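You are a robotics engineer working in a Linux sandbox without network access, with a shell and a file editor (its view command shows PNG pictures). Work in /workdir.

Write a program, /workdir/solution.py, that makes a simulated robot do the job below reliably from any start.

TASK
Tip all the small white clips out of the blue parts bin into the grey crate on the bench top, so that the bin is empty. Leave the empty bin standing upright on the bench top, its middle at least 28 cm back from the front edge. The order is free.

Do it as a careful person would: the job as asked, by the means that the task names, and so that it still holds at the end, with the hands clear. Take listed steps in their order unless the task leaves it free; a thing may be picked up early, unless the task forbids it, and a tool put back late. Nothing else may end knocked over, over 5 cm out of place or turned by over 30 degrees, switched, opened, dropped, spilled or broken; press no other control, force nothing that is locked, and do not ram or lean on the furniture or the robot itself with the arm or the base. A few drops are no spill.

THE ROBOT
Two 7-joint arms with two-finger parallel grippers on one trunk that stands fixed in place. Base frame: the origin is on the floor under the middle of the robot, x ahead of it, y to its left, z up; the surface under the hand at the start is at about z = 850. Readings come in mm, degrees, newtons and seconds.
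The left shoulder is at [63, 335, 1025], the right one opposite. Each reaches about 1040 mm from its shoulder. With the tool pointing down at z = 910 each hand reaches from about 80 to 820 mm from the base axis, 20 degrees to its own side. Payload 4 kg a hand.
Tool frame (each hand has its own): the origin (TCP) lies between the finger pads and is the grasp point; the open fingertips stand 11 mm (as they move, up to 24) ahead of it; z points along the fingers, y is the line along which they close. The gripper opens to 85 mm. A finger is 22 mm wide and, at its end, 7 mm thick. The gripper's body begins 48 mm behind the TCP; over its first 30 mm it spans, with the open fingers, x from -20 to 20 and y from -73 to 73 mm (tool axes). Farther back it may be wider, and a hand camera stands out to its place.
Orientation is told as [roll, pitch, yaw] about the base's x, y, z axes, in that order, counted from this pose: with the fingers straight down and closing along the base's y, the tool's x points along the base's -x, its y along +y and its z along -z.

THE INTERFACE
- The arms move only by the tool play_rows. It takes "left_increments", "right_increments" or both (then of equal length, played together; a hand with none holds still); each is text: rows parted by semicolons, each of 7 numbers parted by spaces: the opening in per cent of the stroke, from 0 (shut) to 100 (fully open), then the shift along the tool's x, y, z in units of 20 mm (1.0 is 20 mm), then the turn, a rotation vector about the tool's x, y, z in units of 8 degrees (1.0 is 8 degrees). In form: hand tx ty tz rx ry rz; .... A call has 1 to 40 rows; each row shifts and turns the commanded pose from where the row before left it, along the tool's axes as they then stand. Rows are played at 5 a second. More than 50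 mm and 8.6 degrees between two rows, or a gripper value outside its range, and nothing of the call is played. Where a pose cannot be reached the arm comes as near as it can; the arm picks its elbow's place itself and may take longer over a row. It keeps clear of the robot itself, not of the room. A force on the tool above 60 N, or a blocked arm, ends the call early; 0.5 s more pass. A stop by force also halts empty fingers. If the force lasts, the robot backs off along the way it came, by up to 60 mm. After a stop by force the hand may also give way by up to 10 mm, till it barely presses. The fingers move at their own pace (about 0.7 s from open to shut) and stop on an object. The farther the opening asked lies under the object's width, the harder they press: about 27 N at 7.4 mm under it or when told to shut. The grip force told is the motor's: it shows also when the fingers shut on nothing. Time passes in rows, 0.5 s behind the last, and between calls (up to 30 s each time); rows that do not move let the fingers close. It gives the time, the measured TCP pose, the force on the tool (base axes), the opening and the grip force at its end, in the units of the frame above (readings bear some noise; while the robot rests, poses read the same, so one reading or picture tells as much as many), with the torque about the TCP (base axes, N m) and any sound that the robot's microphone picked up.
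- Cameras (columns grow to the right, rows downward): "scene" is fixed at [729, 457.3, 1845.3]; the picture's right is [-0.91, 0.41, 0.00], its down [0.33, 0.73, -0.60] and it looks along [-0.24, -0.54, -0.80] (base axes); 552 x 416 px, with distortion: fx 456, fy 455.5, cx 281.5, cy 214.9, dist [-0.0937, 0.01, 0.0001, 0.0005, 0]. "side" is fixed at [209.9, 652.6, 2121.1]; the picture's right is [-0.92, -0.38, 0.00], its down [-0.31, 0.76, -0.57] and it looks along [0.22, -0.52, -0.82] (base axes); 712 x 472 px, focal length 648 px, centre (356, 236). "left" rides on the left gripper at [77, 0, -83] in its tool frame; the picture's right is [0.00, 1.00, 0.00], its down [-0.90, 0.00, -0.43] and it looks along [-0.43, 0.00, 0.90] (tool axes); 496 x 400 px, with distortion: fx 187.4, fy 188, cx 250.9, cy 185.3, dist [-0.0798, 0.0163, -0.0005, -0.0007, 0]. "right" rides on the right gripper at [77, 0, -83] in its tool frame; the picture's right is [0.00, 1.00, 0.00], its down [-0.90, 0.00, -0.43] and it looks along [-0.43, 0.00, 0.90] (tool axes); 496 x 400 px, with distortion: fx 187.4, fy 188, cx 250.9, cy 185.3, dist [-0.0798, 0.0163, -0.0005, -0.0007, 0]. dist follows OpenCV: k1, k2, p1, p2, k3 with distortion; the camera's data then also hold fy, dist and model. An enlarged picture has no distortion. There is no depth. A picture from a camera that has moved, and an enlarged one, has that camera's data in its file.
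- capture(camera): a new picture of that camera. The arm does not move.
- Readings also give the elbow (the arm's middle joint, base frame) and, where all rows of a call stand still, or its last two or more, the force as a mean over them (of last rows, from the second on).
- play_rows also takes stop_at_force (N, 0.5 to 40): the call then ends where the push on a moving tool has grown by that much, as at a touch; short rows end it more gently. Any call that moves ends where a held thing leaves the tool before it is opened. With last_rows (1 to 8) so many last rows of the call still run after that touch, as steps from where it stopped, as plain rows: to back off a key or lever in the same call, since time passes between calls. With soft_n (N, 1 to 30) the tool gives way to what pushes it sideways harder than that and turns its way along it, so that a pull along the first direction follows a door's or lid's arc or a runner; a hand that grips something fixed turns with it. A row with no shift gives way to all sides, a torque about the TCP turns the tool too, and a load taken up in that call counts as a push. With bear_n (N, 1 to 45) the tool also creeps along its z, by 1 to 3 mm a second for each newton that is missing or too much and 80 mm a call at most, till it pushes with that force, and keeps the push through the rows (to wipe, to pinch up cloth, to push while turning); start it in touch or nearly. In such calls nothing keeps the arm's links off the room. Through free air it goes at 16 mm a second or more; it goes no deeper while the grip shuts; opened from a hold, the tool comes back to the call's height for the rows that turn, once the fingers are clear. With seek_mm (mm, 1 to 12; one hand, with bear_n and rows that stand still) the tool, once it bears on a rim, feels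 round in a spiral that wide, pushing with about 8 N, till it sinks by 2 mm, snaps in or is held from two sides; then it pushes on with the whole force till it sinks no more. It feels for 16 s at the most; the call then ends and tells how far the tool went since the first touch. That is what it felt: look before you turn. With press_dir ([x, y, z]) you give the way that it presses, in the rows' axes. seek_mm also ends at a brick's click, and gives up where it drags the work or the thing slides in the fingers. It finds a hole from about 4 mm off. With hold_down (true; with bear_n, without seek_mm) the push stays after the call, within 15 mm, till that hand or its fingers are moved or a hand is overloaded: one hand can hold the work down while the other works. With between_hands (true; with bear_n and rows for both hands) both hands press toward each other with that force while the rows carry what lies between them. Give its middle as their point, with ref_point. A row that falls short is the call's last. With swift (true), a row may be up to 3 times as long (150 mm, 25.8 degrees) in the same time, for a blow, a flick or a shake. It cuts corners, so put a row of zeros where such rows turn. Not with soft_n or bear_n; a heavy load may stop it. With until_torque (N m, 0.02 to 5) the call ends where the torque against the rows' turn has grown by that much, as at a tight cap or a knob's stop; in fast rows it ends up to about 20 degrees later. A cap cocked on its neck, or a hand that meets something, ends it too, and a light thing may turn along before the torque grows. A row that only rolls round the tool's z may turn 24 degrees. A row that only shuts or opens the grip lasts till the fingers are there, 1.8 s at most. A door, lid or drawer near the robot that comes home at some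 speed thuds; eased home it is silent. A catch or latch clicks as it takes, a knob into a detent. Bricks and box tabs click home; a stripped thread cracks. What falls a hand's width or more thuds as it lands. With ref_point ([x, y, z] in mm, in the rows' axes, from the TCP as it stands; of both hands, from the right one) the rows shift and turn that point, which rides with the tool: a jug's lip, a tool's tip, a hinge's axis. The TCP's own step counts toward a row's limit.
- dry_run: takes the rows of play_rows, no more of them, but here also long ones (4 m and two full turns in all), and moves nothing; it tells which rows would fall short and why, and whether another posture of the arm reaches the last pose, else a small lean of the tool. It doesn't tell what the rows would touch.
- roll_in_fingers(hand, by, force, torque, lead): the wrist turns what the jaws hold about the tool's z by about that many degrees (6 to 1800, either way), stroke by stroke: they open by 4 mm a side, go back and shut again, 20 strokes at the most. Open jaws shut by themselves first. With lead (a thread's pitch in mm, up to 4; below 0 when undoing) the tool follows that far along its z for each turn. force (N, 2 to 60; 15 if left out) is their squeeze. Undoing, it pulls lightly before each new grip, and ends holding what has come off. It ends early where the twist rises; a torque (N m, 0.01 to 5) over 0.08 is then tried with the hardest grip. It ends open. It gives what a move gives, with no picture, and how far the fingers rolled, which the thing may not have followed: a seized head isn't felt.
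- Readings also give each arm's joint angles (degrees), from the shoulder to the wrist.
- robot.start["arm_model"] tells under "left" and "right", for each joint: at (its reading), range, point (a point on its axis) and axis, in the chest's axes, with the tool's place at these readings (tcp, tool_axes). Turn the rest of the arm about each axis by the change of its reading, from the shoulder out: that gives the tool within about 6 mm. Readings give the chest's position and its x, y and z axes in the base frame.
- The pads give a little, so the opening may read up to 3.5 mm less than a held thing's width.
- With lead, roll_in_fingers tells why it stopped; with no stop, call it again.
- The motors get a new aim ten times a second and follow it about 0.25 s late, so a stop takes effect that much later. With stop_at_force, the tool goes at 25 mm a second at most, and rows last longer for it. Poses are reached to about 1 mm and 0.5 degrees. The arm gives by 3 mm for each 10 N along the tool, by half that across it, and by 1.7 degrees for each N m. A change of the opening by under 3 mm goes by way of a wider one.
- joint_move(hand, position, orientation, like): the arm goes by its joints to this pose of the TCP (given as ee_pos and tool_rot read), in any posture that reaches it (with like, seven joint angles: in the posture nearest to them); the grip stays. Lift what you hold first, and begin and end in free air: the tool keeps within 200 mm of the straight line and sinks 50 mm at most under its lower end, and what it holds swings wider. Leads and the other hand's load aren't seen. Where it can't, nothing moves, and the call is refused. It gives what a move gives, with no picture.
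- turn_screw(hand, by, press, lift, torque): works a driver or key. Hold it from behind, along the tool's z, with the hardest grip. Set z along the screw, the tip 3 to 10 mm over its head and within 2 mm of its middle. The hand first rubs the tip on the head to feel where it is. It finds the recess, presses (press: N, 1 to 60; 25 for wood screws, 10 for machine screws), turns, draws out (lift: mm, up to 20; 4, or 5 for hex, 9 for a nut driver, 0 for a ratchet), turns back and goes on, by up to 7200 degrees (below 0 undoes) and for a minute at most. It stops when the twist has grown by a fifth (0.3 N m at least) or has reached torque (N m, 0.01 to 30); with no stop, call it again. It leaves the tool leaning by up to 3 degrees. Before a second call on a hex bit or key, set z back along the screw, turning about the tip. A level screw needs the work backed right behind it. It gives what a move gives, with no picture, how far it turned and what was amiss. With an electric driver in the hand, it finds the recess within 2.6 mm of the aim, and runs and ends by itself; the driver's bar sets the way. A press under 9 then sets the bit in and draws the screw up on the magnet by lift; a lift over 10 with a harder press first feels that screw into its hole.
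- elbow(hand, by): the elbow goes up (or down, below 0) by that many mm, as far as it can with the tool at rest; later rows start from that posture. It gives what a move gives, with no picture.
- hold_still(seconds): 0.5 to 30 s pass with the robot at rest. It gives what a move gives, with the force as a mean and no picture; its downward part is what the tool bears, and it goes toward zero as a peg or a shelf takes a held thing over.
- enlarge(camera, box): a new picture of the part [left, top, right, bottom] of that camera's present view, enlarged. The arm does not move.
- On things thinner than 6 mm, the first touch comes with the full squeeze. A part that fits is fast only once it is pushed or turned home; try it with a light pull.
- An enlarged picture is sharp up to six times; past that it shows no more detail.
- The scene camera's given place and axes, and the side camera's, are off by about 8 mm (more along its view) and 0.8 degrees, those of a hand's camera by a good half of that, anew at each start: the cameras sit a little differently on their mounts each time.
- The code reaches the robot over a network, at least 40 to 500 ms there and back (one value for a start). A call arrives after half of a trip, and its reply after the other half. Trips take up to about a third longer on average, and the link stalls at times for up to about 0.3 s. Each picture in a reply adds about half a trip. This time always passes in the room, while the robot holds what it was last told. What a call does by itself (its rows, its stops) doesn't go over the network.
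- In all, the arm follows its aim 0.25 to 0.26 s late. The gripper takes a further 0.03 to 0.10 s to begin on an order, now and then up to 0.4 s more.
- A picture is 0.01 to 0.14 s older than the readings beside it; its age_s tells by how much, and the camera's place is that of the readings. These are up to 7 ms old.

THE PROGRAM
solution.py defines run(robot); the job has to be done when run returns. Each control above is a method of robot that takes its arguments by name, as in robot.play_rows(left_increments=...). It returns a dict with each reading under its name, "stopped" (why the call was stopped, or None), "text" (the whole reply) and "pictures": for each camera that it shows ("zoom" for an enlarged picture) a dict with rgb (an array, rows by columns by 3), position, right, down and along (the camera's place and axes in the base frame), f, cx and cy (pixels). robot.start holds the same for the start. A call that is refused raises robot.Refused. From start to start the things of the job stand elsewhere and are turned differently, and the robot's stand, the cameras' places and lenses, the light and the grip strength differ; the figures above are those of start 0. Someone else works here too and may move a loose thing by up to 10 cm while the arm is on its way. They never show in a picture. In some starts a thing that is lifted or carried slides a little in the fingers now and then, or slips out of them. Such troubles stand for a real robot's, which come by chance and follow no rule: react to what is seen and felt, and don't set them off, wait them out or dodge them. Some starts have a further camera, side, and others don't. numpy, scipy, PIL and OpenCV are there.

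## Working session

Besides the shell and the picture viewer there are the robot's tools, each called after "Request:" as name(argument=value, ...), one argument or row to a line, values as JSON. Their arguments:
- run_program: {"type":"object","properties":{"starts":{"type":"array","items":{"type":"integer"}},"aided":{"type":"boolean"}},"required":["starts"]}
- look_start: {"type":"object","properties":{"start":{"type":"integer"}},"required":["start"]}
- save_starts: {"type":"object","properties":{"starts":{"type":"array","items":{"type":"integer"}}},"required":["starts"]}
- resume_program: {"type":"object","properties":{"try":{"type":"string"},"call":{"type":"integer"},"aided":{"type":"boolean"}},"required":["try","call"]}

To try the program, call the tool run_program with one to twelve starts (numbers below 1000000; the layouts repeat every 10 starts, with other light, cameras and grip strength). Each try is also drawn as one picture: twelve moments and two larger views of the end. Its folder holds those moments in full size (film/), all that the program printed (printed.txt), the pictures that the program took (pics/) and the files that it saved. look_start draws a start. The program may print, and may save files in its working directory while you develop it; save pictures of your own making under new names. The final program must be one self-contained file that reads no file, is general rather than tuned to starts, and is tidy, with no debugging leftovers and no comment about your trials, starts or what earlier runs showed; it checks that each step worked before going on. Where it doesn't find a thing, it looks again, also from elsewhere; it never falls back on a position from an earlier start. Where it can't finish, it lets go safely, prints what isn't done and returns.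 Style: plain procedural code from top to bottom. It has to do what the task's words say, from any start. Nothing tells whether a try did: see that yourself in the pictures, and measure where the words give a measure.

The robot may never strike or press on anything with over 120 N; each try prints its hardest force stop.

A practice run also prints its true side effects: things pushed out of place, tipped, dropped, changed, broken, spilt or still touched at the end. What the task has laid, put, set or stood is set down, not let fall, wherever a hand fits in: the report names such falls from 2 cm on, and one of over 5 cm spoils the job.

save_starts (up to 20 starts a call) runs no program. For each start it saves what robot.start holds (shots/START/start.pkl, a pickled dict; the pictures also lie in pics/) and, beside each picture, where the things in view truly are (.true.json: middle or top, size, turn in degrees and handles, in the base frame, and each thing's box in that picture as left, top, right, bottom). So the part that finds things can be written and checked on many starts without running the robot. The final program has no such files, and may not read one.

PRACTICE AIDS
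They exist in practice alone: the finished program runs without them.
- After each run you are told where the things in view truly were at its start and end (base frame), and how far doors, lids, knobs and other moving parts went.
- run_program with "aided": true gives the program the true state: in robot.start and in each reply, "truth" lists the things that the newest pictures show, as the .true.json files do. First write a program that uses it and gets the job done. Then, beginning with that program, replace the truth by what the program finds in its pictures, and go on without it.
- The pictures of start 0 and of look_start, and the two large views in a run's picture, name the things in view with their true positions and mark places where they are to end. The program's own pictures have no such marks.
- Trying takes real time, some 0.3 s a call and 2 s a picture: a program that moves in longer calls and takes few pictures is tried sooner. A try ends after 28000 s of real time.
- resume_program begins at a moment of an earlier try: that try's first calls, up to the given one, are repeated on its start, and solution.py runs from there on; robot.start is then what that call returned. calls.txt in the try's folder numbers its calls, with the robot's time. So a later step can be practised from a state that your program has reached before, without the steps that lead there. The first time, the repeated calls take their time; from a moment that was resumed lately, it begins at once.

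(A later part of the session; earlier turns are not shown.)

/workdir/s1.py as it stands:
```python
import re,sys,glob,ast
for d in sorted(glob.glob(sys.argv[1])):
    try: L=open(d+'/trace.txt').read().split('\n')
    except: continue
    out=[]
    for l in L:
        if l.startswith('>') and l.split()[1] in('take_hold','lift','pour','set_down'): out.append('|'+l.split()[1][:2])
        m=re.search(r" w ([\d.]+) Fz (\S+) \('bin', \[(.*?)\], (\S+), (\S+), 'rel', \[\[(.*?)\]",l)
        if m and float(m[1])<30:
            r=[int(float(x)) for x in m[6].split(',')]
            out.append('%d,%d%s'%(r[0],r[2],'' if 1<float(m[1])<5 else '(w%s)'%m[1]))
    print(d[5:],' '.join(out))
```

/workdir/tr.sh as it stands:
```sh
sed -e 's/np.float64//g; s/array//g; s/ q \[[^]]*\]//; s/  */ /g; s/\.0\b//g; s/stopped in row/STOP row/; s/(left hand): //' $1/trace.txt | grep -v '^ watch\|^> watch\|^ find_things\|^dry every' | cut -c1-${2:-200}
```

```bash
cd /workdir && python3 s1.py 'runs/010*'; bash tr.sh runs/010_start6 210 | grep -v agreement| head -70; for r in 9 15; do echo == $r; bash tr.sh runs/010_start$r 200 | grep -A7 '^> lift' | head -30; done
```

```text
010_start11 |ta 9,24 |li 9,27 10,34 |po 9,33 9,31 2,35 |se 2,35 3,34 3,33
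010_start15 |ta -15,30 |li -15,34 -40,178(w0.0) |ta 0,23 |li -1,61 -1,61 -1,61 |ta -1,25 |li -1,26 -1,27 |po -3,28 -4,27 -7,33 |se -7,37 -7,36 -6,37
010_start17 |ta 4,24 |li 4,64 4,63 4,63 |ta 4,25 |li 5,26 5,26 |po 0,36 0,34 -6,40 |se -6,40 -6,40 -5,39
010_start6 |ta -8,32 |li -8,33 -9,33 |po -14,39 -14,34 -29,46 -28,47 |se -69,94(w0.1) -92,163(w0.1) -43,178(w0.1)
010_start8 |ta 2,24 |li 3,68 3,68 3,68 |ta 4,22 |li 4,25 4,24 |po 4,24 0,22 -5,23 |se -5,27 -5,26 -5,26
010_start9 |ta -13,30 |li -28,71 -28,71 -28,72 |ta -16,31 |li -26,64 -26,62 -27,62 |ta -17,29 |li -17,30 -17,31 |po -18,30 -18,29 -18,38 |se -19,38 -19,37 -19,36
> find_things
 find_bin ('err', ([5., 3.]), (2))
 find_crate ('err', ([4., 9.]), (0))
joint_move 15.9 tcp [ 356. 122. 1231.] w 85.2 Fz -0.9 ('bin', [564, 142, 912], -83, 0, 'rel', [[-208, 20, 319], [-94, 5, 316]]) 
 stand_aside True
 choose_grip (([ 0., -74., 95.]), ([-34., -0., -94.]), ([ 46., 8., 28., 93., 6., 62., -30.]))
joint_move 27.1 tcp [ 504. 209. 1096.] w 85.2 Fz 0 ('bin', [564, 142, 912], -83, 0, 'rel', [[-16, 76, 190], [-123, 73, 147]]) 
> inspect_bin
 find_bin ('err', ([-5., 6.]), (-0))
 inspect_bin True
> take_hold
play_rows 29.1 tcp [ 524. 216. 1020.] w 47.3 Fz 0.2 ('bin', [564, 142, 912], -83, 0, 'rel', [[-8, 79, 111], [-115, 80, 69]]) 
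play_rows 33 tcp [548. 220. 946.] w 47.3 Fz -0.3 ('bin', [564, 142, 912], -83, 0, 'rel', [[-6, 80, 34], [-113, 81, -8]]) 
play_rows 33.9 tcp [551. 220. 945.] w 3.3 Fz -0.5 ('bin', [563, 148, 913], -83, 0, 'rel', [[-8, 73, 32], [-115, 72, -9]]) 
 has_shifted False
 take_hold True
> lift
play_rows 35.7 tcp [552. 222. 990.] w 2.8 Fz -3.8 ('bin', [564, 151, 956], -83, 2, 'rel', [[-8, 72, 33], [-115, 73, -7]]) 
 has_shifted False
play_rows 38.5 tcp [ 550. 221. 1096.] w 2.8 Fz -4.5 ('bin', [562, 151, 1061], -83, 2, 'rel', [[-9, 71, 33], [-115, 72, -7]]) 
 has_shifted False
 lift True
> pour
 find_crate ('err', ([ 7., -9.]), (0))
 best_paths (4, 'of', 24)
play_rows 46.2 tcp [ 712. -285. 1208.] w 2.8 Fz -2.7 ('bin', [716, -306, 1127], -160, 66, 'rel', [[-14, 72, 39], [-120, 72, -5]]) 
 find_crate ('err', ([ 7., -3.]), (0))
play_rows 54.2 tcp [ 595. -210. 1224.] w 2.8 Fz -3 ('bin', [609, -281, 1187], -90, 124, 'rel', [[-14, 72, 34], [-119, 72, -14]]) thud, thud, thud, thud 
play_rows 62.8 tcp [ 640. 116. 1137.] w 2.8 Fz -2 ('bin', [619, 63, 1067], -104, 16, 'rel', [[-29, 72, 46], [-129, 72, -9]]) 
play_rows 64.9 tcp [ 549. 220. 1095.] w 2.8 Fz -4 ('bin', [548, 147, 1042], -83, 8, 'rel', [[-28, 72, 47], [-129, 72, -9]]) 
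 pour True
> set_down
 find_crate ('err', ([ 7., -9.]), (0))
 best_paths (193, 'of', 200)
play_rows 68.6 tcp [ 584. 380. 1023.] w 0.1 Fz 0 ('bin', [564, 276, 912], -81, 0, 'rel', [[-69, 101, 94], [-175, 105, 52]]) STOP row 9 the held thing left the tool; the commanded pose is now the measured one 
play_rows 69.8 tcp [ 582. 379. 1096.] w 0.1 Fz -1.3 ('bin', [564, 276, 912], -81, 0, 'rel', [[-92, 99, 163], [-199, 104, 121]]) 
play_rows 71.7 tcp [ 551. 221. 1094.] w 0.1 Fz 0.2 ('bin', [564, 276, 912], -81, 0, 'rel', [[-43, -52, 178], [-150, -47, 137]]) 
play_rows 73 tcp [ 551. 220. 1094.] w 47.3 Fz -0.6 ('bin', [564, 276, 912], -81, 0, 'rel', [[-43, -53, 179], [-150, -48, 137]]) 
play_rows 74.1 tcp [ 497. 216. 1094.] w 47.3 Fz 0.1 ('bin', [564, 276, 912], -81, 0, 'rel', [[6, -52, 196], [-100, -46, 154]]) 
play_rows 75.5 tcp [ 496. 214. 1096.] w 84.9 Fz -0.6 ('bin', [564, 276, 912], -81, 0, 'rel', [[8, -54, 198], [-99, -49, 156]]) 
 set_down None
> inspect_bin
 find_bin ('err', ([-5., 1.]), (-0))
 inspect_bin False
joint_move 85.6 tcp [ 356. 122. 1232.] w 84.9 Fz 0.8 ('bin', [564, 276, 912], -81, 0, 'rel', [[-208, 153, 320], [-95, 134, 317]]) 
> find_things
 find_bin ('err', ([ 5., -1.]), (2))
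 find_crate ('err', ([4., 6.]), (0))
 stand_aside True
 choose_grip (([ 0., 74., 86.]), ([ -0., 0., -100.]), ([ -1., 36., -33., 52., 19., 96., -36.]))
joint_move 98.7 tcp [ 583. 203. 1096.] w 84.9 Fz -0.1 ('bin', [564, 276, 912], -81, 0, 'rel', [[-5, -75, 184], [-119, -77, 181]]) 
> inspect_bin
 find_bin ('err', ([-3., -5.]), (0.5))
 shows_clips False
 inspect_bin True
joint_move 109.3 tcp [ 356. 122. 1232.] w 84.9 Fz -0.2 ('bin', [564, 276, 912], -81, 0, 'rel', [[-209, 153, 320], [-96, 134, 316]]) 
joint_move 123.9 tcp [ 356. 122. 1231.] w 84.9 Fz -0.4 ('bin', [564, 276, 912], -81, 0, 'rel', [[-209, 153, 319], [-96, 134, 316]]) 
> find_things
 find_bin ('err', ([ 4., -0.]), (2))
 find_crate ('err', ([1., 9.]), (0))
== 9
> lift
play_rows 34.9 tcp [642. 1. 989.] w 3.1 Fz 0.3 ('bin', [670, 68, 913], 66, 0, 'rel', [[-28, -73, 71], [81, -74, 108]]) 
 has_shifted True
play_rows 36.4 tcp [643. -0. 989.] w 3.1 Fz 0 ('bin', [671, 67, 913], 66, 0, 'rel', [[-28, -73, 71], [81, -75, 108]]) STOP row 3 the force on the tool changed by as much as was asked; the commanded po
play_rows 39 tcp [643. -0. 989.] w 3.1 Fz 12.1 ('bin', [671, 67, 912], 66, 0, 'rel', [[-28, -73, 72], [81, -74, 108]]) 
play_rows 40.7 tcp [643. -1. 989.] w 47.3 Fz -0.3 ('bin', [671, 67, 912], 66, 0, 'rel', [[-28, -74, 71], [81, -74, 108]]) 
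play_rows 42.3 tcp [ 592. 23. 1086.] w 47.3 Fz -0.2 ('bin', [671, 67, 912], 66, 0, 'rel', [[-8, -73, 182], [101, -74, 218]]) 
play_rows 43.1 tcp [ 592. 22. 1095.] w 84.8 Fz -0.8 ('bin', [671, 67, 912], 66, 0, 'rel', [[-11, -75, 191], [98, -75, 227]]) 
--
> lift
play_rows 71.9 tcp [647. 0. 989.] w 2.7 Fz -4.3 ('bin', [673, 66, 919], 66, 3, 'rel', [[-26, -71, 64], [82, -71, 101]]) 
 has_shifted True
play_rows 73.8 tcp [647. -1. 980.] w 3.3 Fz 1.3 ('bin', [673, 67, 913], 66, 0, 'rel', [[-26, -73, 62], [82, -73, 99]]) STOP row 5 the force on the tool changed by as much as was asked; the commanded p
play_rows 76.4 tcp [646. -1. 979.] w 3.3 Fz 11.7 ('bin', [672, 68, 912], 66, 0, 'rel', [[-27, -73, 62], [82, -73, 99]]) 
play_rows 78.5 tcp [646. -1. 979.] w 47.5 Fz -0.5 ('bin', [672, 68, 912], 66, 0, 'rel', [[-27, -73, 62], [82, -73, 99]]) 
play_rows 80.1 tcp [ 598. 22. 1086.] w 46.9 Fz 0.6 ('bin', [672, 68, 912], 66, 0, 'rel', [[-13, -73, 179], [97, -73, 215]]) 
play_rows 81.5 tcp [ 597. 22. 1095.] w 85.2 Fz 0.3 ('bin', [672, 68, 912], 66, 0, 'rel', [[-14, -72, 190], [95, -71, 226]]) 
--
> lift
play_rows 109.9 tcp [649. 1. 989.] w 2.9 Fz -3.2 ('bin', [673, 69, 954], 66, 3, 'rel', [[-17, -72, 30], [91, -72, 68]]) 
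 has_shifted False
play_rows 112.5 tcp [ 647. 0. 1094.] w 2.9 Fz -3.6 ('bin', [671, 68, 1059], 66, 2, 'rel', [[-17, -71, 31], [91, -72, 68]]) 
 has_shifted False
 lift True
> pour
 find_crate ('err', ([ 9., -6.]), (-1))
== 15
> lift
play_rows 30.9 tcp [659. 218. 991.] w 2.7 Fz -3.4 ('bin', [555, 172, 953], -65, 3, 'rel', [[-15, 114, 34], [-15, 229, 35]]) 
 has_shifted False
play_rows 33.5 tcp [ 660. 219. 1093.] w 0 Fz -0.6 ('bin', [576, 153, 912], -82, 0, 'rel', [[-40, 104, 178], [-70, 214, 164]]) thud 
play_rows 34.8 tcp [ 660. 219. 1093.] w 47.2 Fz 0.7 ('bin', [576, 153, 912], -82, 0, 'rel', [[-39, 104, 178], [-70, 214, 164]]) 
play_rows 35.8 tcp [ 638. 266. 1096.] w 47.2 Fz 0 ('bin', [576, 153, 912], -82, 0, 'rel', [[8, 104, 199], [-23, 215, 184]]) 
play_rows 37.1 tcp [ 637. 268. 1095.] w 84.9 Fz 0 ('bin', [576, 153, 912], -82, 0, 'rel', [[11, 105, 199], [-20, 215, 184]]) 
 lift False
--
> lift
play_rows 62.3 tcp [566. 230. 980.] w 2.9 Fz -4.2 ('bin', [575, 160, 918], -82, 3, 'rel', [[-1, 72, 61], [-115, 72, 59]]) 
 has_shifted True
play_rows 64 tcp [567. 231. 973.] w 2.9 Fz -1.3 ('bin', [576, 159, 913], -82, 1, 'rel', [[-1, 72, 61], [-115, 72, 59]]) STOP row 4 the force on the tool changed by as much as was asked; the commanded 
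play_rows 66.7 tcp [568. 232. 972.] w 2.9 Fz 10.1 ('bin', [577, 159, 912], -82, 0, 'rel', [[-1, 72, 61], [-116, 72, 57]]) 
play_rows 68.8 tcp [568. 232. 971.] w 47.1 Fz -0.1 ('bin', [577, 160, 912], -82, 0, 'rel', [[-1, 72, 60], [-116, 73, 57]]) 
play_rows 70.4 tcp [ 566. 227. 1091.] w 47.1 Fz -0.8 ('bin', [577, 160, 912], -82, 0, 'rel', [[2, 71, 177], [-113, 70, 175]]) 
play_rows 71.7 tcp [ 566. 230. 1096.] w 85.3 Fz -0.1 ('bin', [577, 160, 912], -82, 0, 'rel', [[3, 72, 184], [-112, 72, 181]]) 
--
> lift
play_rows 101.4 tcp [568. 238. 980.] w 2.6 Fz -3.3 ('bin', [576, 166, 953], -83, 3, 'rel', [[-1, 72, 26], [-115, 72, 24]]) 
 has_shifted False
play_rows 104.1 tcp [ 568. 235. 1086.] w 2.6 Fz -3.1 ('bin', [575, 164, 1059], -83, 2, 'rel', [[-1, 71, 27], [-115, 72, 25]]) 
 has_shifted False
 lift True
> pour
 find_crate ('err', ([ -6., -17.]), (-1.5))
```

Request:
run_program(
  starts=[16,19,21,22,23,24,25,26,27,28,29,30],
  aided=true,
)

```text
start 16: the program ran to its end; ended at 132 s after 46 calls; force stops 0; side effects: none; picture: runs/011_start16/film.png
truly, at the start (base frame, mm): clips bin middle [564.0, 142.0, 912.0], turned -83.0 degrees; grey crate middle [650.0, -230.0, 910.0], turned -90.0 degrees; white trim clip middle [458.0, 191.0, 861.0], turned -114.0 degrees; white trim clip middle [476.0, 160.0, 861.0], turned 64.0 degrees; white trim clip middle [495.0, 195.0, 861.0], turned 161.0 degrees; white trim clip middle [510.0, 159.0, 861.0], turned -90.0 degrees; white trim clip middle [480.0, 182.0, 861.0], turned 28.0 degrees; white trim clip middle [480.0, 116.0, 861.0], turned 16.0 degrees; white trim clip middle [529.0, 185.0, 861.0], turned 42.0 degrees; white trim clip middle [512.0, 132.0, 861.0], turned 85.0 degrees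; white trim clip middle [488.0, 145.0, 861.0], turned 164.0 degrees; checking bench top [720.0, 20.0, 850.0], turned -90.0 degrees
truly, at the end (base frame, mm): clips bin middle [586.0, 235.0, 912.0], turned -82.0 degrees; grey crate middle [650.0, -230.0, 910.0], turned -90.0 degrees; white trim clip middle [615.0, -62.0, 865.0], turned -85.0 degrees; white trim clip middle [585.0, -187.0, 861.0], turned -170.0 degrees; white trim clip middle [651.0, -128.0, 865.0], turned 13.0 degrees; white trim clip middle [679.0, -106.0, 865.0], turned -51.0 degrees; white trim clip middle [748.0, -79.0, 861.0], turned -62.0 degrees; white trim clip middle [544.0, -308.0, 861.0], turned -135.0 degrees; white trim clip middle [644.0, -102.0, 861.0], turned 167.0 degrees; white trim clip middle [624.0, -264.0, 861.0], turned 163.0 degrees; white trim clip middle [530.0, -211.0, 861.0], turned -8.0 degrees; checking bench top [720.0, 20.0, 850.0], turned -90.0 degrees
The bin had moved or was missed.
Done: the bin is empty and stands 341 mm from the front edge.

start 19: the program ran to its end; ended at 130 s after 50 calls; force stops 0; side effects: none; picture: runs/011_start19/film.png
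truly, at the start (base frame, mm): clips bin middle [668.0, 66.0, 912.0], turned 67.0 degrees; grey crate middle [528.0, -262.0, 910.0], turned -7.0 degrees; white trim clip middle [735.0, -30.0, 861.0], turned 36.0 degrees; white trim clip middle [735.0, 6.0, 861.0], turned -147.0 degrees; white trim clip middle [701.0, -15.0, 861.0], turned -49.0 degrees; white trim clip middle [706.0, 24.0, 861.0], turned 60.0 degrees; white trim clip middle [721.0, -11.0, 861.0], turned 177.0 degrees; white trim clip middle [754.0, 46.0, 861.0], turned 165.0 degrees; white trim clip middle [676.0, 11.0, 861.0], turned -168.0 degrees; white trim clip middle [718.0, 48.0, 861.0], turned -125.0 degrees; white trim clip middle [733.0, 25.0, 861.0], turned -46.0 degrees; checking bench top [720.0, 70.0, 850.0], turned -90.0 degrees
truly, at the end (base frame, mm): clips bin middle [675.0, 74.0, 912.0], turned 65.0 degrees; grey crate middle [528.0, -262.0, 910.0], turned -7.0 degrees; white trim clip middle [594.0, -303.0, 861.0], turned -23.0 degrees; white trim clip middle [681.0, -254.0, 861.0], turned 2.0 degrees; white trim clip middle [710.0, -158.0, 861.0], turned 120.0 degrees; white trim clip middle [484.0, -227.0, 861.0], turned -16.0 degrees; white trim clip middle [616.0, -296.0, 861.0], turned 75.0 degrees; white trim clip middle [533.0, -309.0, 861.0], turned -62.0 degrees; white trim clip middle [583.0, -227.0, 861.0], turned -137.0 degrees; white trim clip middle [693.0, -209.0, 861.0], turned -95.0 degrees; white trim clip middle [584.0, -209.0, 865.0], turned -50.0 degrees; checking bench top [720.0, 70.0, 850.0], turned -90.0 degrees
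The bin slid in the fingers or left them.
Done: the bin is empty and stands 432 mm from the front edge.

start 21: the program ran to its end; ended at 88 s after 33 calls; force stops 0; side effects: none; picture: runs/011_start21/film.png
truly, at the start (base frame, mm): clips bin middle [589.0, 259.0, 912.0], turned 79.0 degrees; grey crate middle [654.0, -187.0, 910.0], turned 82.0 degrees; white trim clip middle [675.0, 180.0, 861.0], turned 48.0 degrees; white trim clip middle [668.0, 215.0, 861.0], turned -134.0 degrees; white trim clip middle [638.0, 187.0, 861.0], turned -37.0 degrees; white trim clip middle [635.0, 226.0, 861.0], turned 73.0 degrees; white trim clip middle [657.0, 195.0, 861.0], turned -170.0 degrees; white trim clip middle [677.0, 258.0, 861.0], turned 178.0 degrees; white trim clip middle [609.0, 208.0, 861.0], turned -156.0 degrees; white trim clip middle [642.0, 252.0, 861.0], turned -112.0 degrees; white trim clip middle [661.0, 233.0, 861.0], turned -34.0 degrees; checking bench top [770.0, 70.0, 850.0], turned -90.0 degrees
truly, at the end (base frame, mm): clips bin middle [644.0, 189.0, 912.0], turned 80.0 degrees; grey crate middle [654.0, -187.0, 910.0], turned 82.0 degrees; white trim clip middle [688.0, -220.0, 861.0], turned -28.0 degrees; white trim clip middle [773.0, -89.0, 861.0], turned 170.0 degrees; white trim clip middle [756.0, -96.0, 865.0], turned -43.0 degrees; white trim clip middle [793.0, -83.0, 861.0], turned 41.0 degrees; white trim clip middle [717.0, -249.0, 861.0], turned -49.0 degrees; white trim clip middle [774.0, -124.0, 861.0], turned 39.0 degrees; white trim clip middle [706.0, -61.0, 861.0], turned -86.0 degrees; white trim clip middle [619.0, -333.0, 861.0], turned 37.0 degrees; white trim clip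 middle [711.0, -209.0, 865.0], turned -154.0 degrees; checking bench top [770.0, 70.0, 850.0], turned -90.0 degrees
truly, parts that move: bench scale tare button slides from 0 (shut) to 2 (open) mm: -0 at the start, -0 to -0 on the way, -0 at the end
Done: the bin is empty and stands 346 mm from the front edge.

start 22: the program ran to its end; ended at 100 s after 33 calls; force stops 0; side effects: none; picture: runs/011_start22/film.png
truly, at the start (base frame, mm): clips bin middle [650.0, 209.0, 912.0], turned 111.0 degrees; grey crate middle [625.0, -182.0, 910.0], turned 130.0 degrees; white trim clip middle [765.0, 186.0, 861.0], turned 80.0 degrees; white trim clip middle [740.0, 212.0, 861.0], turned -103.0 degrees; white trim clip middle [730.0, 173.0, 861.0], turned -5.0 degrees; white trim clip middle [706.0, 205.0, 861.0], turned 104.0 degrees; white trim clip middle [741.0, 190.0, 861.0], turned -139.0 degrees; white trim clip middle [725.0, 254.0, 861.0], turned -151.0 degrees; white trim clip middle [694.0, 175.0, 861.0], turned -124.0 degrees; white trim clip middle [699.0, 231.0, 861.0], turned -81.0 degrees; white trim clip middle [725.0, 224.0, 861.0], turned -2.0 degrees; checking bench top [770.0, 70.0, 850.0], turned -90.0 degrees
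truly, at the end (base frame, mm): clips bin middle [641.0, 232.0, 912.0], turned 111.0 degrees; grey crate middle [625.0, -182.0, 910.0], turned 130.0 degrees; white trim clip middle [592.0, 18.0, 861.0], turned -24.0 degrees; white trim clip middle [702.0, -243.0, 861.0], turned 135.0 degrees; white trim clip middle [588.0, -120.0, 861.0], turned -113.0 degrees; white trim clip middle [638.0, -54.0, 861.0], turned 139.0 degrees; white trim clip middle [466.0, -92.0, 861.0], turned -65.0 degrees; white trim clip middle [708.0, -146.0, 861.0], turned -98.0 degrees; white trim clip middle [679.0, -121.0, 861.0], turned -95.0 degrees; white trim clip middle [658.0, -57.0, 861.0], turned 76.0 degrees; white trim clip middle [688.0, -224.0, 865.0], turned 87.0 degrees; checking bench top [770.0, 70.0, 850.0], turned -90.0 degrees
Done: the bin is empty and stands 351 mm from the front edge.

start 23: the program ran to its end; ended at 234 s after 100 calls; force stops 0; side effects: none; picture: runs/011_start23/film.png
truly, at the start (base frame, mm): clips bin middle [589.0, 166.0, 912.0], turned 105.0 degrees; grey crate middle [582.0, -233.0, 910.0], turned 10.0 degrees; white trim clip middle [701.0, 132.0, 861.0], turned 74.0 degrees; white trim clip middle [679.0, 161.0, 861.0], turned -108.0 degrees; white trim clip middle [665.0, 123.0, 861.0], turned -11.0 degrees; white trim clip middle [645.0, 157.0, 861.0], turned 98.0 degrees; white trim clip middle [678.0, 138.0, 861.0], turned -144.0 degrees; white trim clip middle [668.0, 204.0, 861.0], turned -156.0 degrees; white trim clip middle [629.0, 128.0, 861.0], turned -130.0 degrees; white trim clip middle [640.0, 183.0, 861.0], turned -86.0 degrees; white trim clip middle [665.0, 174.0, 861.0], turned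 -8.0 degrees; checking bench top [770.0, 70.0, 850.0], turned -90.0 degrees
truly, at the end (base frame, mm): clips bin middle [637.0, 104.0, 912.0], turned 107.0 degrees; grey crate middle [582.0, -233.0, 910.0], turned 10.0 degrees; white trim clip middle [691.0, -115.0, 861.0], turned -58.0 degrees; white trim clip middle [578.0, -202.0, 865.0], turned -119.0 degrees; white trim clip middle [553.0, -185.0, 865.0], turned 126.0 degrees; white trim clip middle [611.0, -108.0, 865.0], turned 168.0 degrees; white trim clip middle [717.0, -304.0, 865.0], turned -57.0 degrees; white trim clip middle [599.0, -212.0, 861.0], turned 4.0 degrees; white trim clip middle [575.0, -123.0, 865.0], turned -150.0 degrees; white trim clip middle [676.0, -201.0, 861.0], turned 33.0 degrees; white trim clip middle [627.0, -293.0, 861.0], turned -179.0 degrees; checking bench top [770.0, 70.0, 850.0], turned -90.0 degrees
The bin slid in the fingers or left them.
The bin slid in the fingers or left them.
The bin slid in the fingers or left them.
The bin slid in the fingers or left them.
Done: the bin is empty and stands 342 mm from the front edge.

start 24: the program ran to its end; ended at 87 s after 33 calls; force stops 0; side effects: none; picture: runs/011_start24/film.png
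truly, at the start (base frame, mm): clips bin middle [665.0, 194.0, 912.0], turned 90.0 degrees; grey crate middle [611.0, -146.0, 910.0], turned -109.0 degrees; white trim clip middle [764.0, 132.0, 861.0], turned 59.0 degrees; white trim clip middle [750.0, 165.0, 861.0], turned -124.0 degrees; white trim clip middle [727.0, 132.0, 861.0], turned -26.0 degrees; white trim clip middle [716.0, 170.0, 861.0], turned 83.0 degrees; white trim clip middle [744.0, 144.0, 861.0], turned -160.0 degrees; white trim clip middle [752.0, 209.0, 861.0], turned -172.0 degrees; white trim clip middle [694.0, 147.0, 861.0], turned -145.0 degrees; white trim clip middle [718.0, 197.0, 861.0], turned -102.0 degrees; white trim clip middle [740.0, 181.0, 861.0], turned -23.0 degrees; checking bench top [770.0, 20.0, 850.0], turned -90.0 degrees
truly, at the end (base frame, mm): clips bin middle [643.0, 233.0, 912.0], turned 90.0 degrees; grey crate middle [611.0, -146.0, 910.0], turned -109.0 degrees; white trim clip middle [696.0, -66.0, 861.0], turned 28.0 degrees; white trim clip middle [662.0, -32.0, 861.0], turned -62.0 degrees; white trim clip middle [548.0, -208.0, 865.0], turned -138.0 degrees; white trim clip middle [588.0, -175.0, 861.0], turned 110.0 degrees; white trim clip middle [556.0, 32.0, 861.0], turned 67.0 degrees; white trim clip middle [599.0, -124.0, 861.0], turned -150.0 degrees; white trim clip middle [548.0, -1.0, 865.0], turned 113.0 degrees; white trim clip middle [665.0, 24.0, 861.0], turned 82.0 degrees; white trim clip middle [615.0, -112.0, 865.0], turned -155.0 degrees; checking bench top [770.0, 20.0, 850.0], turned -90.0 degrees
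Done: the bin is empty and stands 345 mm from the front edge.

start 25: the program ran to its end; ended at 92 s after 33 calls; force stops 0; side effects: none; picture: runs/011_start25/film.png
truly, at the start (base frame, mm): clips bin middle [554.0, 171.0, 912.0], turned -65.0 degrees; grey crate middle [569.0, -229.0, 910.0], turned 99.0 degrees; white trim clip middle [464.0, 162.0, 861.0], turned 81.0 degrees; white trim clip middle [472.0, 201.0, 861.0], turned 178.0 degrees; white trim clip middle [498.0, 171.0, 861.0], turned -72.0 degrees; white trim clip middle [462.0, 184.0, 861.0], turned 45.0 degrees; white trim clip middle [482.0, 121.0, 861.0], turned 33.0 degrees; white trim clip middle [508.0, 201.0, 861.0], turned 59.0 degrees; white trim clip middle [507.0, 146.0, 861.0], turned 103.0 degrees; white trim clip middle [480.0, 151.0, 861.0], turned -179.0 degrees; checking bench top [770.0, 20.0, 850.0], turned -90.0 degrees
truly, at the end (base frame, mm): clips bin middle [637.0, 255.0, 912.0], turned -40.0 degrees; grey crate middle [569.0, -229.0, 910.0], turned 99.0 degrees; white trim clip middle [614.0, -136.0, 861.0], turned -150.0 degrees; white trim clip middle [534.0, -235.0, 865.0], turned -7.0 degrees; white trim clip middle [638.0, -185.0, 865.0], turned -19.0 degrees; white trim clip middle [537.0, -173.0, 861.0], turned 156.0 degrees; white trim clip middle [511.0, -251.0, 861.0], turned -89.0 degrees; white trim clip middle [528.0, -244.0, 863.0], turned -149.0 degrees; white trim clip middle [630.0, -121.0, 861.0], turned -136.0 degrees; white trim clip middle [555.0, -367.0, 861.0], turned -146.0 degrees; white trim clip middle [638.0, -236.0, 865.0], turned 122.0 degrees; checking bench top [770.0, 20.0, 850.0], turned -90.0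 degrees
Done: the bin is empty and stands 345 mm from the front edge.

start 26: the program ran to its end; ended at 100 s after 34 calls; force stops 0; side effects: none; picture: runs/011_start26/film.png
truly, at the start (base frame, mm): clips bin middle [564.0, 142.0, 912.0], turned -83.0 degrees; grey crate middle [650.0, -230.0, 910.0], turned -90.0 degrees; white trim clip middle [458.0, 191.0, 861.0], turned -114.0 degrees; white trim clip middle [476.0, 160.0, 861.0], turned 64.0 degrees; white trim clip middle [495.0, 195.0, 861.0], turned 161.0 degrees; white trim clip middle [510.0, 159.0, 861.0], turned -90.0 degrees; white trim clip middle [480.0, 182.0, 861.0], turned 28.0 degrees; white trim clip middle [480.0, 116.0, 861.0], turned 16.0 degrees; white trim clip middle [529.0, 185.0, 861.0], turned 42.0 degrees; white trim clip middle [512.0, 132.0, 861.0], turned 85.0 degrees; white trim clip middle [488.0, 145.0, 861.0], turned 164.0 degrees; checking bench top [720.0, 20.0, 850.0], turned -90.0 degrees
truly, at the end (base frame, mm): clips bin middle [593.0, 325.0, 912.0], turned -83.0 degrees; grey crate middle [650.0, -230.0, 910.0], turned -90.0 degrees; white trim clip middle [734.0, -384.0, 861.0], turned -38.0 degrees; white trim clip middle [582.0, -122.0, 861.0], turned -52.0 degrees; white trim clip middle [681.0, -52.0, 861.0], turned -51.0 degrees; white trim clip middle [755.0, -315.0, 861.0], turned -174.0 degrees; white trim clip middle [769.0, -244.0, 861.0], turned 48.0 degrees; white trim clip middle [772.0, -159.0, 861.0], turned 70.0 degrees; white trim clip middle [592.0, -95.0, 861.0], turned -177.0 degrees; white trim clip middle [550.0, -239.0, 861.0], turned 112.0 degrees; white trim clip middle [594.0, -184.0, 861.0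], turned 68.0 degrees; checking bench top [720.0, 20.0, 850.0], turned -90.0 degrees
truly, parts that move: bench scale tare button slides from 0 (shut) to 2 (open) mm: -0 at the start, -0 to -0 on the way, -0 at the end
Done: the bin is empty and stands 340 mm from the front edge.

start 27: the program ran to its end; ended at 99 s after 33 calls; force stops 0; side effects: none; picture: runs/011_start27/film.png
truly, at the start (base frame, mm): clips bin middle [495.0, 234.0, 912.0], turned -114.0 degrees; grey crate middle [584.0, -145.0, 910.0], turned 47.0 degrees; white trim clip middle [429.0, 330.0, 861.0], turned -145.0 degrees; white trim clip middle [428.0, 295.0, 861.0], turned 33.0 degrees; white trim clip middle [463.0, 315.0, 861.0], turned 130.0 degrees; white trim clip middle [458.0, 276.0, 861.0], turned -121.0 degrees; white trim clip middle [443.0, 311.0, 861.0], turned -3.0 degrees; white trim clip middle [410.0, 255.0, 861.0], turned -15.0 degrees; white trim clip middle [487.0, 288.0, 861.0], turned 11.0 degrees; white trim clip middle [445.0, 253.0, 861.0], turned 55.0 degrees; white trim clip middle [431.0, 275.0, 861.0], turned 133.0 degrees; checking bench top [720.0, 120.0, 850.0], turned -90.0 degrees
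truly, at the end (base frame, mm): clips bin middle [581.0, 480.0, 913.0], turned -114.0 degrees; grey crate middle [584.0, -145.0, 910.0], turned 47.0 degrees; white trim clip middle [623.0, -141.0, 861.0], turned -161.0 degrees; white trim clip middle [602.0, -6.0, 861.0], turned 12.0 degrees; white trim clip middle [642.0, -45.0, 861.0], turned 80.0 degrees; white trim clip middle [581.0, -148.0, 861.0], turned -59.0 degrees; white trim clip middle [627.0, 37.0, 865.0], turned -171.0 degrees; white trim clip middle [537.0, -112.0, 865.0], turned 100.0 degrees; white trim clip middle [612.0, -49.0, 865.0], turned -89.0 degrees; white trim clip middle [637.0, -165.0, 865.0], turned 148.0 degrees; white trim clip middle [529.0, -124.0, 861.0], turned -160.0 degrees; checking bench top [720.0, 120.0, 850.0], turned -90.0 degrees
Done: the bin is empty and stands 336 mm from the front edge.

start 28: the program ran to its end; ended at 99 s after 33 calls; force stops 0; side effects: none; picture: runs/011_start28/film.png
truly, at the start (base frame, mm): clips bin middle [623.0, 297.0, 912.0], turned -124.0 degrees; grey crate middle [701.0, -79.0, 910.0], turned 78.0 degrees; white trim clip middle [576.0, 404.0, 861.0], turned -155.0 degrees; white trim clip middle [569.0, 369.0, 861.0], turned 22.0 degrees; white trim clip middle [607.0, 382.0, 861.0], turned 120.0 degrees; white trim clip middle [594.0, 345.0, 861.0], turned -131.0 degrees; white trim clip middle [586.0, 383.0, 861.0], turned -14.0 degrees; white trim clip middle [543.0, 333.0, 861.0], turned -26.0 degrees; white trim clip middle [625.0, 352.0, 861.0], turned 1.0 degrees; white trim clip middle [577.0, 324.0, 861.0], turned 44.0 degrees; white trim clip middle [568.0, 349.0, 861.0], turned 123.0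 degrees; checking bench top [820.0, 70.0, 850.0], turned -90.0 degrees
truly, at the end (base frame, mm): clips bin middle [700.0, 326.0, 912.0], turned -123.0 degrees; grey crate middle [701.0, -79.0, 910.0], turned 78.0 degrees; white trim clip middle [619.0, 50.0, 865.0], turned 40.0 degrees; white trim clip middle [665.0, 15.0, 861.0], turned 46.0 degrees; white trim clip middle [676.0, 65.0, 865.0], turned 157.0 degrees; white trim clip middle [840.0, -2.0, 861.0], turned -142.0 degrees; white trim clip middle [798.0, 38.0, 861.0], turned -49.0 degrees; white trim clip middle [777.0, -13.0, 865.0], turned -26.0 degrees; white trim clip middle [764.0, 54.0, 861.0], turned 29.0 degrees; white trim clip middle [673.0, 104.0, 861.0], turned 93.0 degrees; white trim clip middle [762.0, -39.0, 861.0], turned -28.0 degrees; checking bench top [820.0, 70.0, 850.0], turned -90.0 degrees
Done: the bin is empty and stands 356 mm from the front edge.

start 29: the program ran to its end; ended at 99 s after 33 calls; force stops 0; side effects: none; picture: runs/011_start29/film.png
truly, at the start (base frame, mm): clips bin middle [668.0, 66.0, 912.0], turned 67.0 degrees; grey crate middle [528.0, -262.0, 910.0], turned -7.0 degrees; white trim clip middle [735.0, -30.0, 861.0], turned 36.0 degrees; white trim clip middle [735.0, 6.0, 861.0], turned -147.0 degrees; white trim clip middle [701.0, -15.0, 861.0], turned -49.0 degrees; white trim clip middle [706.0, 24.0, 861.0], turned 60.0 degrees; white trim clip middle [721.0, -11.0, 861.0], turned 177.0 degrees; white trim clip middle [754.0, 46.0, 861.0], turned 165.0 degrees; white trim clip middle [676.0, 11.0, 861.0], turned -168.0 degrees; white trim clip middle [718.0, 48.0, 861.0], turned -125.0 degrees; white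 trim clip middle [733.0, 25.0, 861.0], turned -46.0 degrees; checking bench top [720.0, 70.0, 850.0], turned -90.0 degrees
truly, at the end (base frame, mm): clips bin middle [659.0, 67.0, 912.0], turned 67.0 degrees; grey crate middle [528.0, -262.0, 910.0], turned -7.0 degrees; white trim clip middle [604.0, -388.0, 861.0], turned -132.0 degrees; white trim clip middle [663.0, -349.0, 861.0], turned -123.0 degrees; white trim clip middle [645.0, -202.0, 861.0], turned -61.0 degrees; white trim clip middle [548.0, -356.0, 861.0], turned 134.0 degrees; white trim clip middle [553.0, -294.0, 865.0], turned -91.0 degrees; white trim clip middle [507.0, -380.0, 861.0], turned -131.0 degrees; white trim clip middle [621.0, -181.0, 861.0], turned -75.0 degrees; white trim clip middle [543.0, -227.0, 861.0], turned -100.0 degrees; white trim clip middle [652.0, -310.0, 861.0], turned 48.0 degrees; checking bench top [720.0, 70.0, 850.0], turned -90.0 degrees
Done: the bin is empty and stands 416 mm from the front edge.

start 30: the program ran to its end; ended at 97 s after 33 calls; force stops 0; side effects: none; picture: runs/011_start30/film.png
truly, at the start (base frame, mm): clips bin middle [508.0, 194.0, 912.0], turned 67.0 degrees; grey crate middle [532.0, -212.0, 910.0], turned 146.0 degrees; white trim clip middle [575.0, 98.0, 861.0], turned 36.0 degrees; white trim clip middle [575.0, 134.0, 861.0], turned -147.0 degrees; white trim clip middle [541.0, 113.0, 861.0], turned -49.0 degrees; white trim clip middle [546.0, 152.0, 861.0], turned 60.0 degrees; white trim clip middle [561.0, 117.0, 861.0], turned 177.0 degrees; white trim clip middle [594.0, 174.0, 861.0], turned 165.0 degrees; white trim clip middle [516.0, 140.0, 861.0], turned -168.0 degrees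; white trim clip middle [558.0, 176.0, 861.0], turned -125.0 degrees; white trim clip middle [573.0, 153.0, 861.0], turned -46.0 degrees; checking bench top [720.0, 20.0, 850.0], turned -90.0 degrees
truly, at the end (base frame, mm): clips bin middle [581.0, 124.0, 912.0], turned 67.0 degrees; grey crate middle [532.0, -212.0, 910.0], turned 146.0 degrees; white trim clip middle [390.0, -258.0, 861.0], turned -42.0 degrees; white trim clip middle [583.0, -202.0, 861.0], turned -18.0 degrees; white trim clip middle [476.0, -244.0, 861.0], turned 138.0 degrees; white trim clip middle [491.0, -221.0, 861.0], turned -113.0 degrees; white trim clip middle [395.0, -122.0, 861.0], turned -164.0 degrees; white trim clip middle [384.0, -158.0, 861.0], turned 112.0 degrees; white trim clip middle [393.0, -219.0, 861.0], turned 75.0 degrees; white trim clip middle [444.0, -254.0, 861.0], turned 82.0 degrees; white trim clip middle [496.0, -202.0, 861.0], turned 11.0 degrees; checking bench top [720.0, 20.0, 850.0], turned -90.0 degrees
truly, parts that move: bench scale tare button slides from 0 (shut) to 2 (open) mm: -0 at the start, -0 to -0 on the way, -0 at the end
Done: the bin is empty and stands 337 mm from the front edge.
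```

```bash
cd /workdir && python3 s1.py 'runs/011*'; bash tr.sh runs/011_start16 170 | grep -A6 '^> take' | head -8;  bash tr.sh runs/011_start23 150 | grep -A5 '^> lift' | cut -c1-150 | head -36; bash tr.sh runs/011_start27 200 | grep -A22 '^> set_down' | grep -v agree
```

```text
011_start16 |ta -6,24 |ta -8,24 |li -8,26 -9,26 |po -9,26 -9,24 -8,26 |se -8,26 -8,25 -8,25
011_start19 |ta -12,30 |li -24,66 -25,66 -26,65 |ta -14,31 |li -13,32 -13,33 |po -13,36 -9,32 -12,44 |se -11,44 -11,43 -13,42
011_start21 |ta 6,25 |li 5,27 5,28 |po 4,28 1,24 -5,34 |se -5,37 -5,36 -4,35
011_start22 |ta -11,31 |li -12,35 -11,34 |po -12,33 -12,32 -12,35 |se -12,34 -12,32 -11,33
011_start23 |ta -1,25 |li 0,27 -2,158(w0.0) |ta -2,25 |li -1,28 -2,26 -2,27 |ta -2,25 |li -2,28 -2,26 -2,27 |ta -1,25 |li -2,67 -2,67 -2,67 |ta -1,24 |li -1,28 -2,33 |po -5,39 -9,37 -12,38 |se -12,37 -12,35 -12,35
011_start24 |ta -13,30 |li -14,34 -14,34 |po -15,33 -14,30 -14,33 |se -14,34 -14,31 -14,31
011_start25 |ta -14,30 |li -15,34 -14,34 |po -16,37 -16,35 -15,38 |se -16,38 -17,38 -17,38
011_start26 |ta -8,35 |li -9,36 -9,36 |po -8,35 -8,34 -18,42 -20,47 |se -21,47 -20,47 -19,48
011_start27 |ta -4,25 |li -3,27 -4,26 |po -4,27 -9,23 -9,31 |se -8,37 -9,37 -9,37
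011_start28 |ta 8,24 |li 8,25 7,31 |po 2,38 2,36 1,38 |se 2,38 3,36 4,37
011_start29 |ta -19,28 |li -20,29 -19,29 |po -19,29 -14,32 -15,37 |se -15,37 -17,34 -17,34
011_start30 |ta -18,30 |li -18,31 -17,31 |po -18,31 -18,30 -18,31 |se -18,32 -18,30 -18,30
> take_hold
play_rows 28.8 tcp [ 561. 218. 1016.] w 47.2 Fz -0.2 ('bin', [564, 142, 912], -83, 0, 'rel', [[-7, 76, 104], [-122, 76, 101]]) 
play_rows 32.6 tcp [561. 219. 935.] w 47.2 Fz -0.5 ('bin', [564, 142, 912], -83, 0, 'rel', [[-6, 76, 23], [-121, 78, 20]]) 
play_rows 34 tcp [561. 218. 937.] w 2.8 Fz -1.1 ('bin', [564, 146, 913], -83, 0, 'rel', [[-6, 72, 24], [-121, 72, 22]]) 
 has_shifted True
play_rows 35.5 tcp [561. 218. 937.] w 46.1 Fz -0.7 ('bin', [564, 146, 912], -83, 0, 'rel', [[-6, 72, 24], [-121, 72, 21]]) 
play_rows 37.4 tcp [ 562. 219. 1096.] w 46.1 Fz -0.3 ('bin', [564, 146, 912], -83, 0, 'rel', [[-6, 72, 184], [-121, 73, 182]]) 
--
> lift
play_rows 40.7 tcp [480. 137. 982.] w 2.8 Fz -3.5 ('bin', [589, 169, 953], 106, 3, 'rel', [[0, 114, 27], [-0, 229, 30]]) 
 has_shifted False
play_rows 43.2 tcp [ 480. 138. 1070.] w 0 Fz 1.2 ('bin', [591, 168, 912], 106, 0, 'rel', [[-2, 115, 158], [-2, 229, 155]]) STOP row 9 the held thing l
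play_rows 44.4 tcp [ 480. 138. 1070.] w 47.3 Fz -0.3 ('bin', [591, 168, 912], 106, 0, 'rel', [[-2, 115, 158], [-2, 229, 155]]) 
play_rows 45.2 tcp [ 480. 135. 1096.] w 47.3 Fz 0.5 ('bin', [591, 168, 912], 106, 0, 'rel', [[0, 116, 184], [0, 230, 182]]) 
--
> lift
play_rows 78 tcp [484. 136. 982.] w 3 Fz -4.3 ('bin', [593, 169, 951], 106, 3, 'rel', [[-1, -114, 28], [-2, -229, 29]]) 
 has_shifted True
play_rows 81.6 tcp [482. 136. 937.] w 3 Fz -1 ('bin', [592, 169, 913], 106, 0, 'rel', [[-2, -114, 26], [-2, -229, 26]]) STOP row 14 the force on the t
play_rows 84.2 tcp [482. 136. 936.] w 3 Fz 8 ('bin', [592, 169, 912], 106, 0, 'rel', [[-2, -114, 27], [-2, -230, 27]]) 
play_rows 85.8 tcp [483. 136. 936.] w 47.3 Fz 0.3 ('bin', [592, 169, 912], 106, 0, 'rel', [[-2, -114, 26], [-2, -229, 26]]) 
--
> lift
play_rows 111.9 tcp [486. 137. 980.] w 2.6 Fz -5.2 ('bin', [595, 170, 951], 106, 3, 'rel', [[-2, -114, 28], [-2, -229, 30]]) 
 has_shifted True
play_rows 115.5 tcp [486. 136. 937.] w 2.6 Fz -1.4 ('bin', [596, 170, 913], 106, 0, 'rel', [[-2, -115, 26], [-2, -230, 26]]) STOP row 14 the force on 
play_rows 118.1 tcp [486. 136. 936.] w 2.6 Fz 8 ('bin', [596, 170, 912], 106, 0, 'rel', [[-2, -115, 27], [-2, -230, 26]]) 
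play_rows 120.1 tcp [485. 136. 937.] w 47.2 Fz -0.4 ('bin', [595, 170, 912], 106, 0, 'rel', [[-2, -114, 29], [-2, -229, 29]]) 
--
> lift
play_rows 146.6 tcp [490. 140. 981.] w 3.1 Fz -0.1 ('bin', [600, 172, 913], 106, 0, 'rel', [[-2, -115, 67], [-2, -230, 64]]) 
 has_shifted True
play_rows 148 tcp [489. 139. 980.] w 3.1 Fz -0.1 ('bin', [600, 172, 913], 106, 0, 'rel', [[-2, -115, 67], [-2, -230, 65]]) STOP row 3 the force on the
play_rows 150.6 tcp [490. 139. 979.] w 3.1 Fz 11.8 ('bin', [600, 172, 912], 106, 0, 'rel', [[-2, -115, 67], [-2, -230, 64]]) 
play_rows 152.2 tcp [489. 139. 979.] w 47.2 Fz -0.4 ('bin', [600, 172, 912], 106, 0, 'rel', [[-2, -115, 67], [-2, -231, 65]]) 
--
> lift
play_rows 178.3 tcp [495. 141. 981.] w 2.6 Fz -3.3 ('bin', [604, 173, 951], 106, 3, 'rel', [[-1, -115, 28], [-1, -229, 29]]) 
 has_shifted False
play_rows 180.9 tcp [ 493. 140. 1086.] w 2.6 Fz -3.1 ('bin', [603, 172, 1055], 105, 1, 'rel', [[-2, -114, 33], [-1, -229, 34]]) 
 has_shifted False
 lift True
> set_down
 find_crate ('err', ([-6., -8.]), (0.5))
 best_paths (155, 'of', 199)
play_rows 62.9 tcp [ 561. 408. 1006.] w 3.1 Fz -3.2 ('bin', [583, 478, 970], -114, 3, 'rel', [[-8, -72, 37], [-123, -72, 31]]) 
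play_rows 66.8 tcp [559. 410. 952.] w 3.1 Fz -2.3 ('bin', [581, 479, 916], -114, 2, 'rel', [[-9, -72, 37], [-124, -72, 31]]) STOP row 16 the force on the tool changed by as much as was asked; the comm
play_rows 69.5 tcp [559. 410. 948.] w 3.1 Fz 7.5 ('bin', [581, 480, 913], -114, 0, 'rel', [[-9, -72, 37], [-124, -71, 32]]) 
play_rows 72.3 tcp [559. 410. 948.] w 47 Fz -0.9 ('bin', [581, 480, 913], -114, 0, 'rel', [[-8, -73, 35], [-123, -72, 33]]) 
play_rows 74.2 tcp [ 559. 411. 1089.] w 47 Fz -1.6 ('bin', [581, 480, 913], -114, 0, 'rel', [[-8, -72, 177], [-123, -71, 174]]) 
play_rows 75.6 tcp [ 561. 410. 1095.] w 85.2 Fz 1.2 ('bin', [581, 480, 913], -114, 0, 'rel', [[-9, -73, 182], [-124, -72, 180]]) 
 lower True
 set_down None
> inspect_bin
 find_bin ('err', ([4., 2.]), (0))
 shows_clips False
 inspect_bin True
joint_move 83.2 tcp [ 349. 141. 1231.] w 85.2 Fz -0.4 ('bin', [581, 480, 913], -114, 0, 'rel', [[-233, 339, 317], [-128, 385, 315]]) 
joint_move 98 tcp [ 349. 141. 1231.] w 85.2 Fz -0.2 ('bin', [581, 480, 913], -114, 0, 'rel', [[-233, 339, 317], [-128, 385, 315]]) 
> find_things
 find_bin ('err', ([6., 3.]), (-180))
 find_crate ('err', ([-2., 1.]), (0.5))
```

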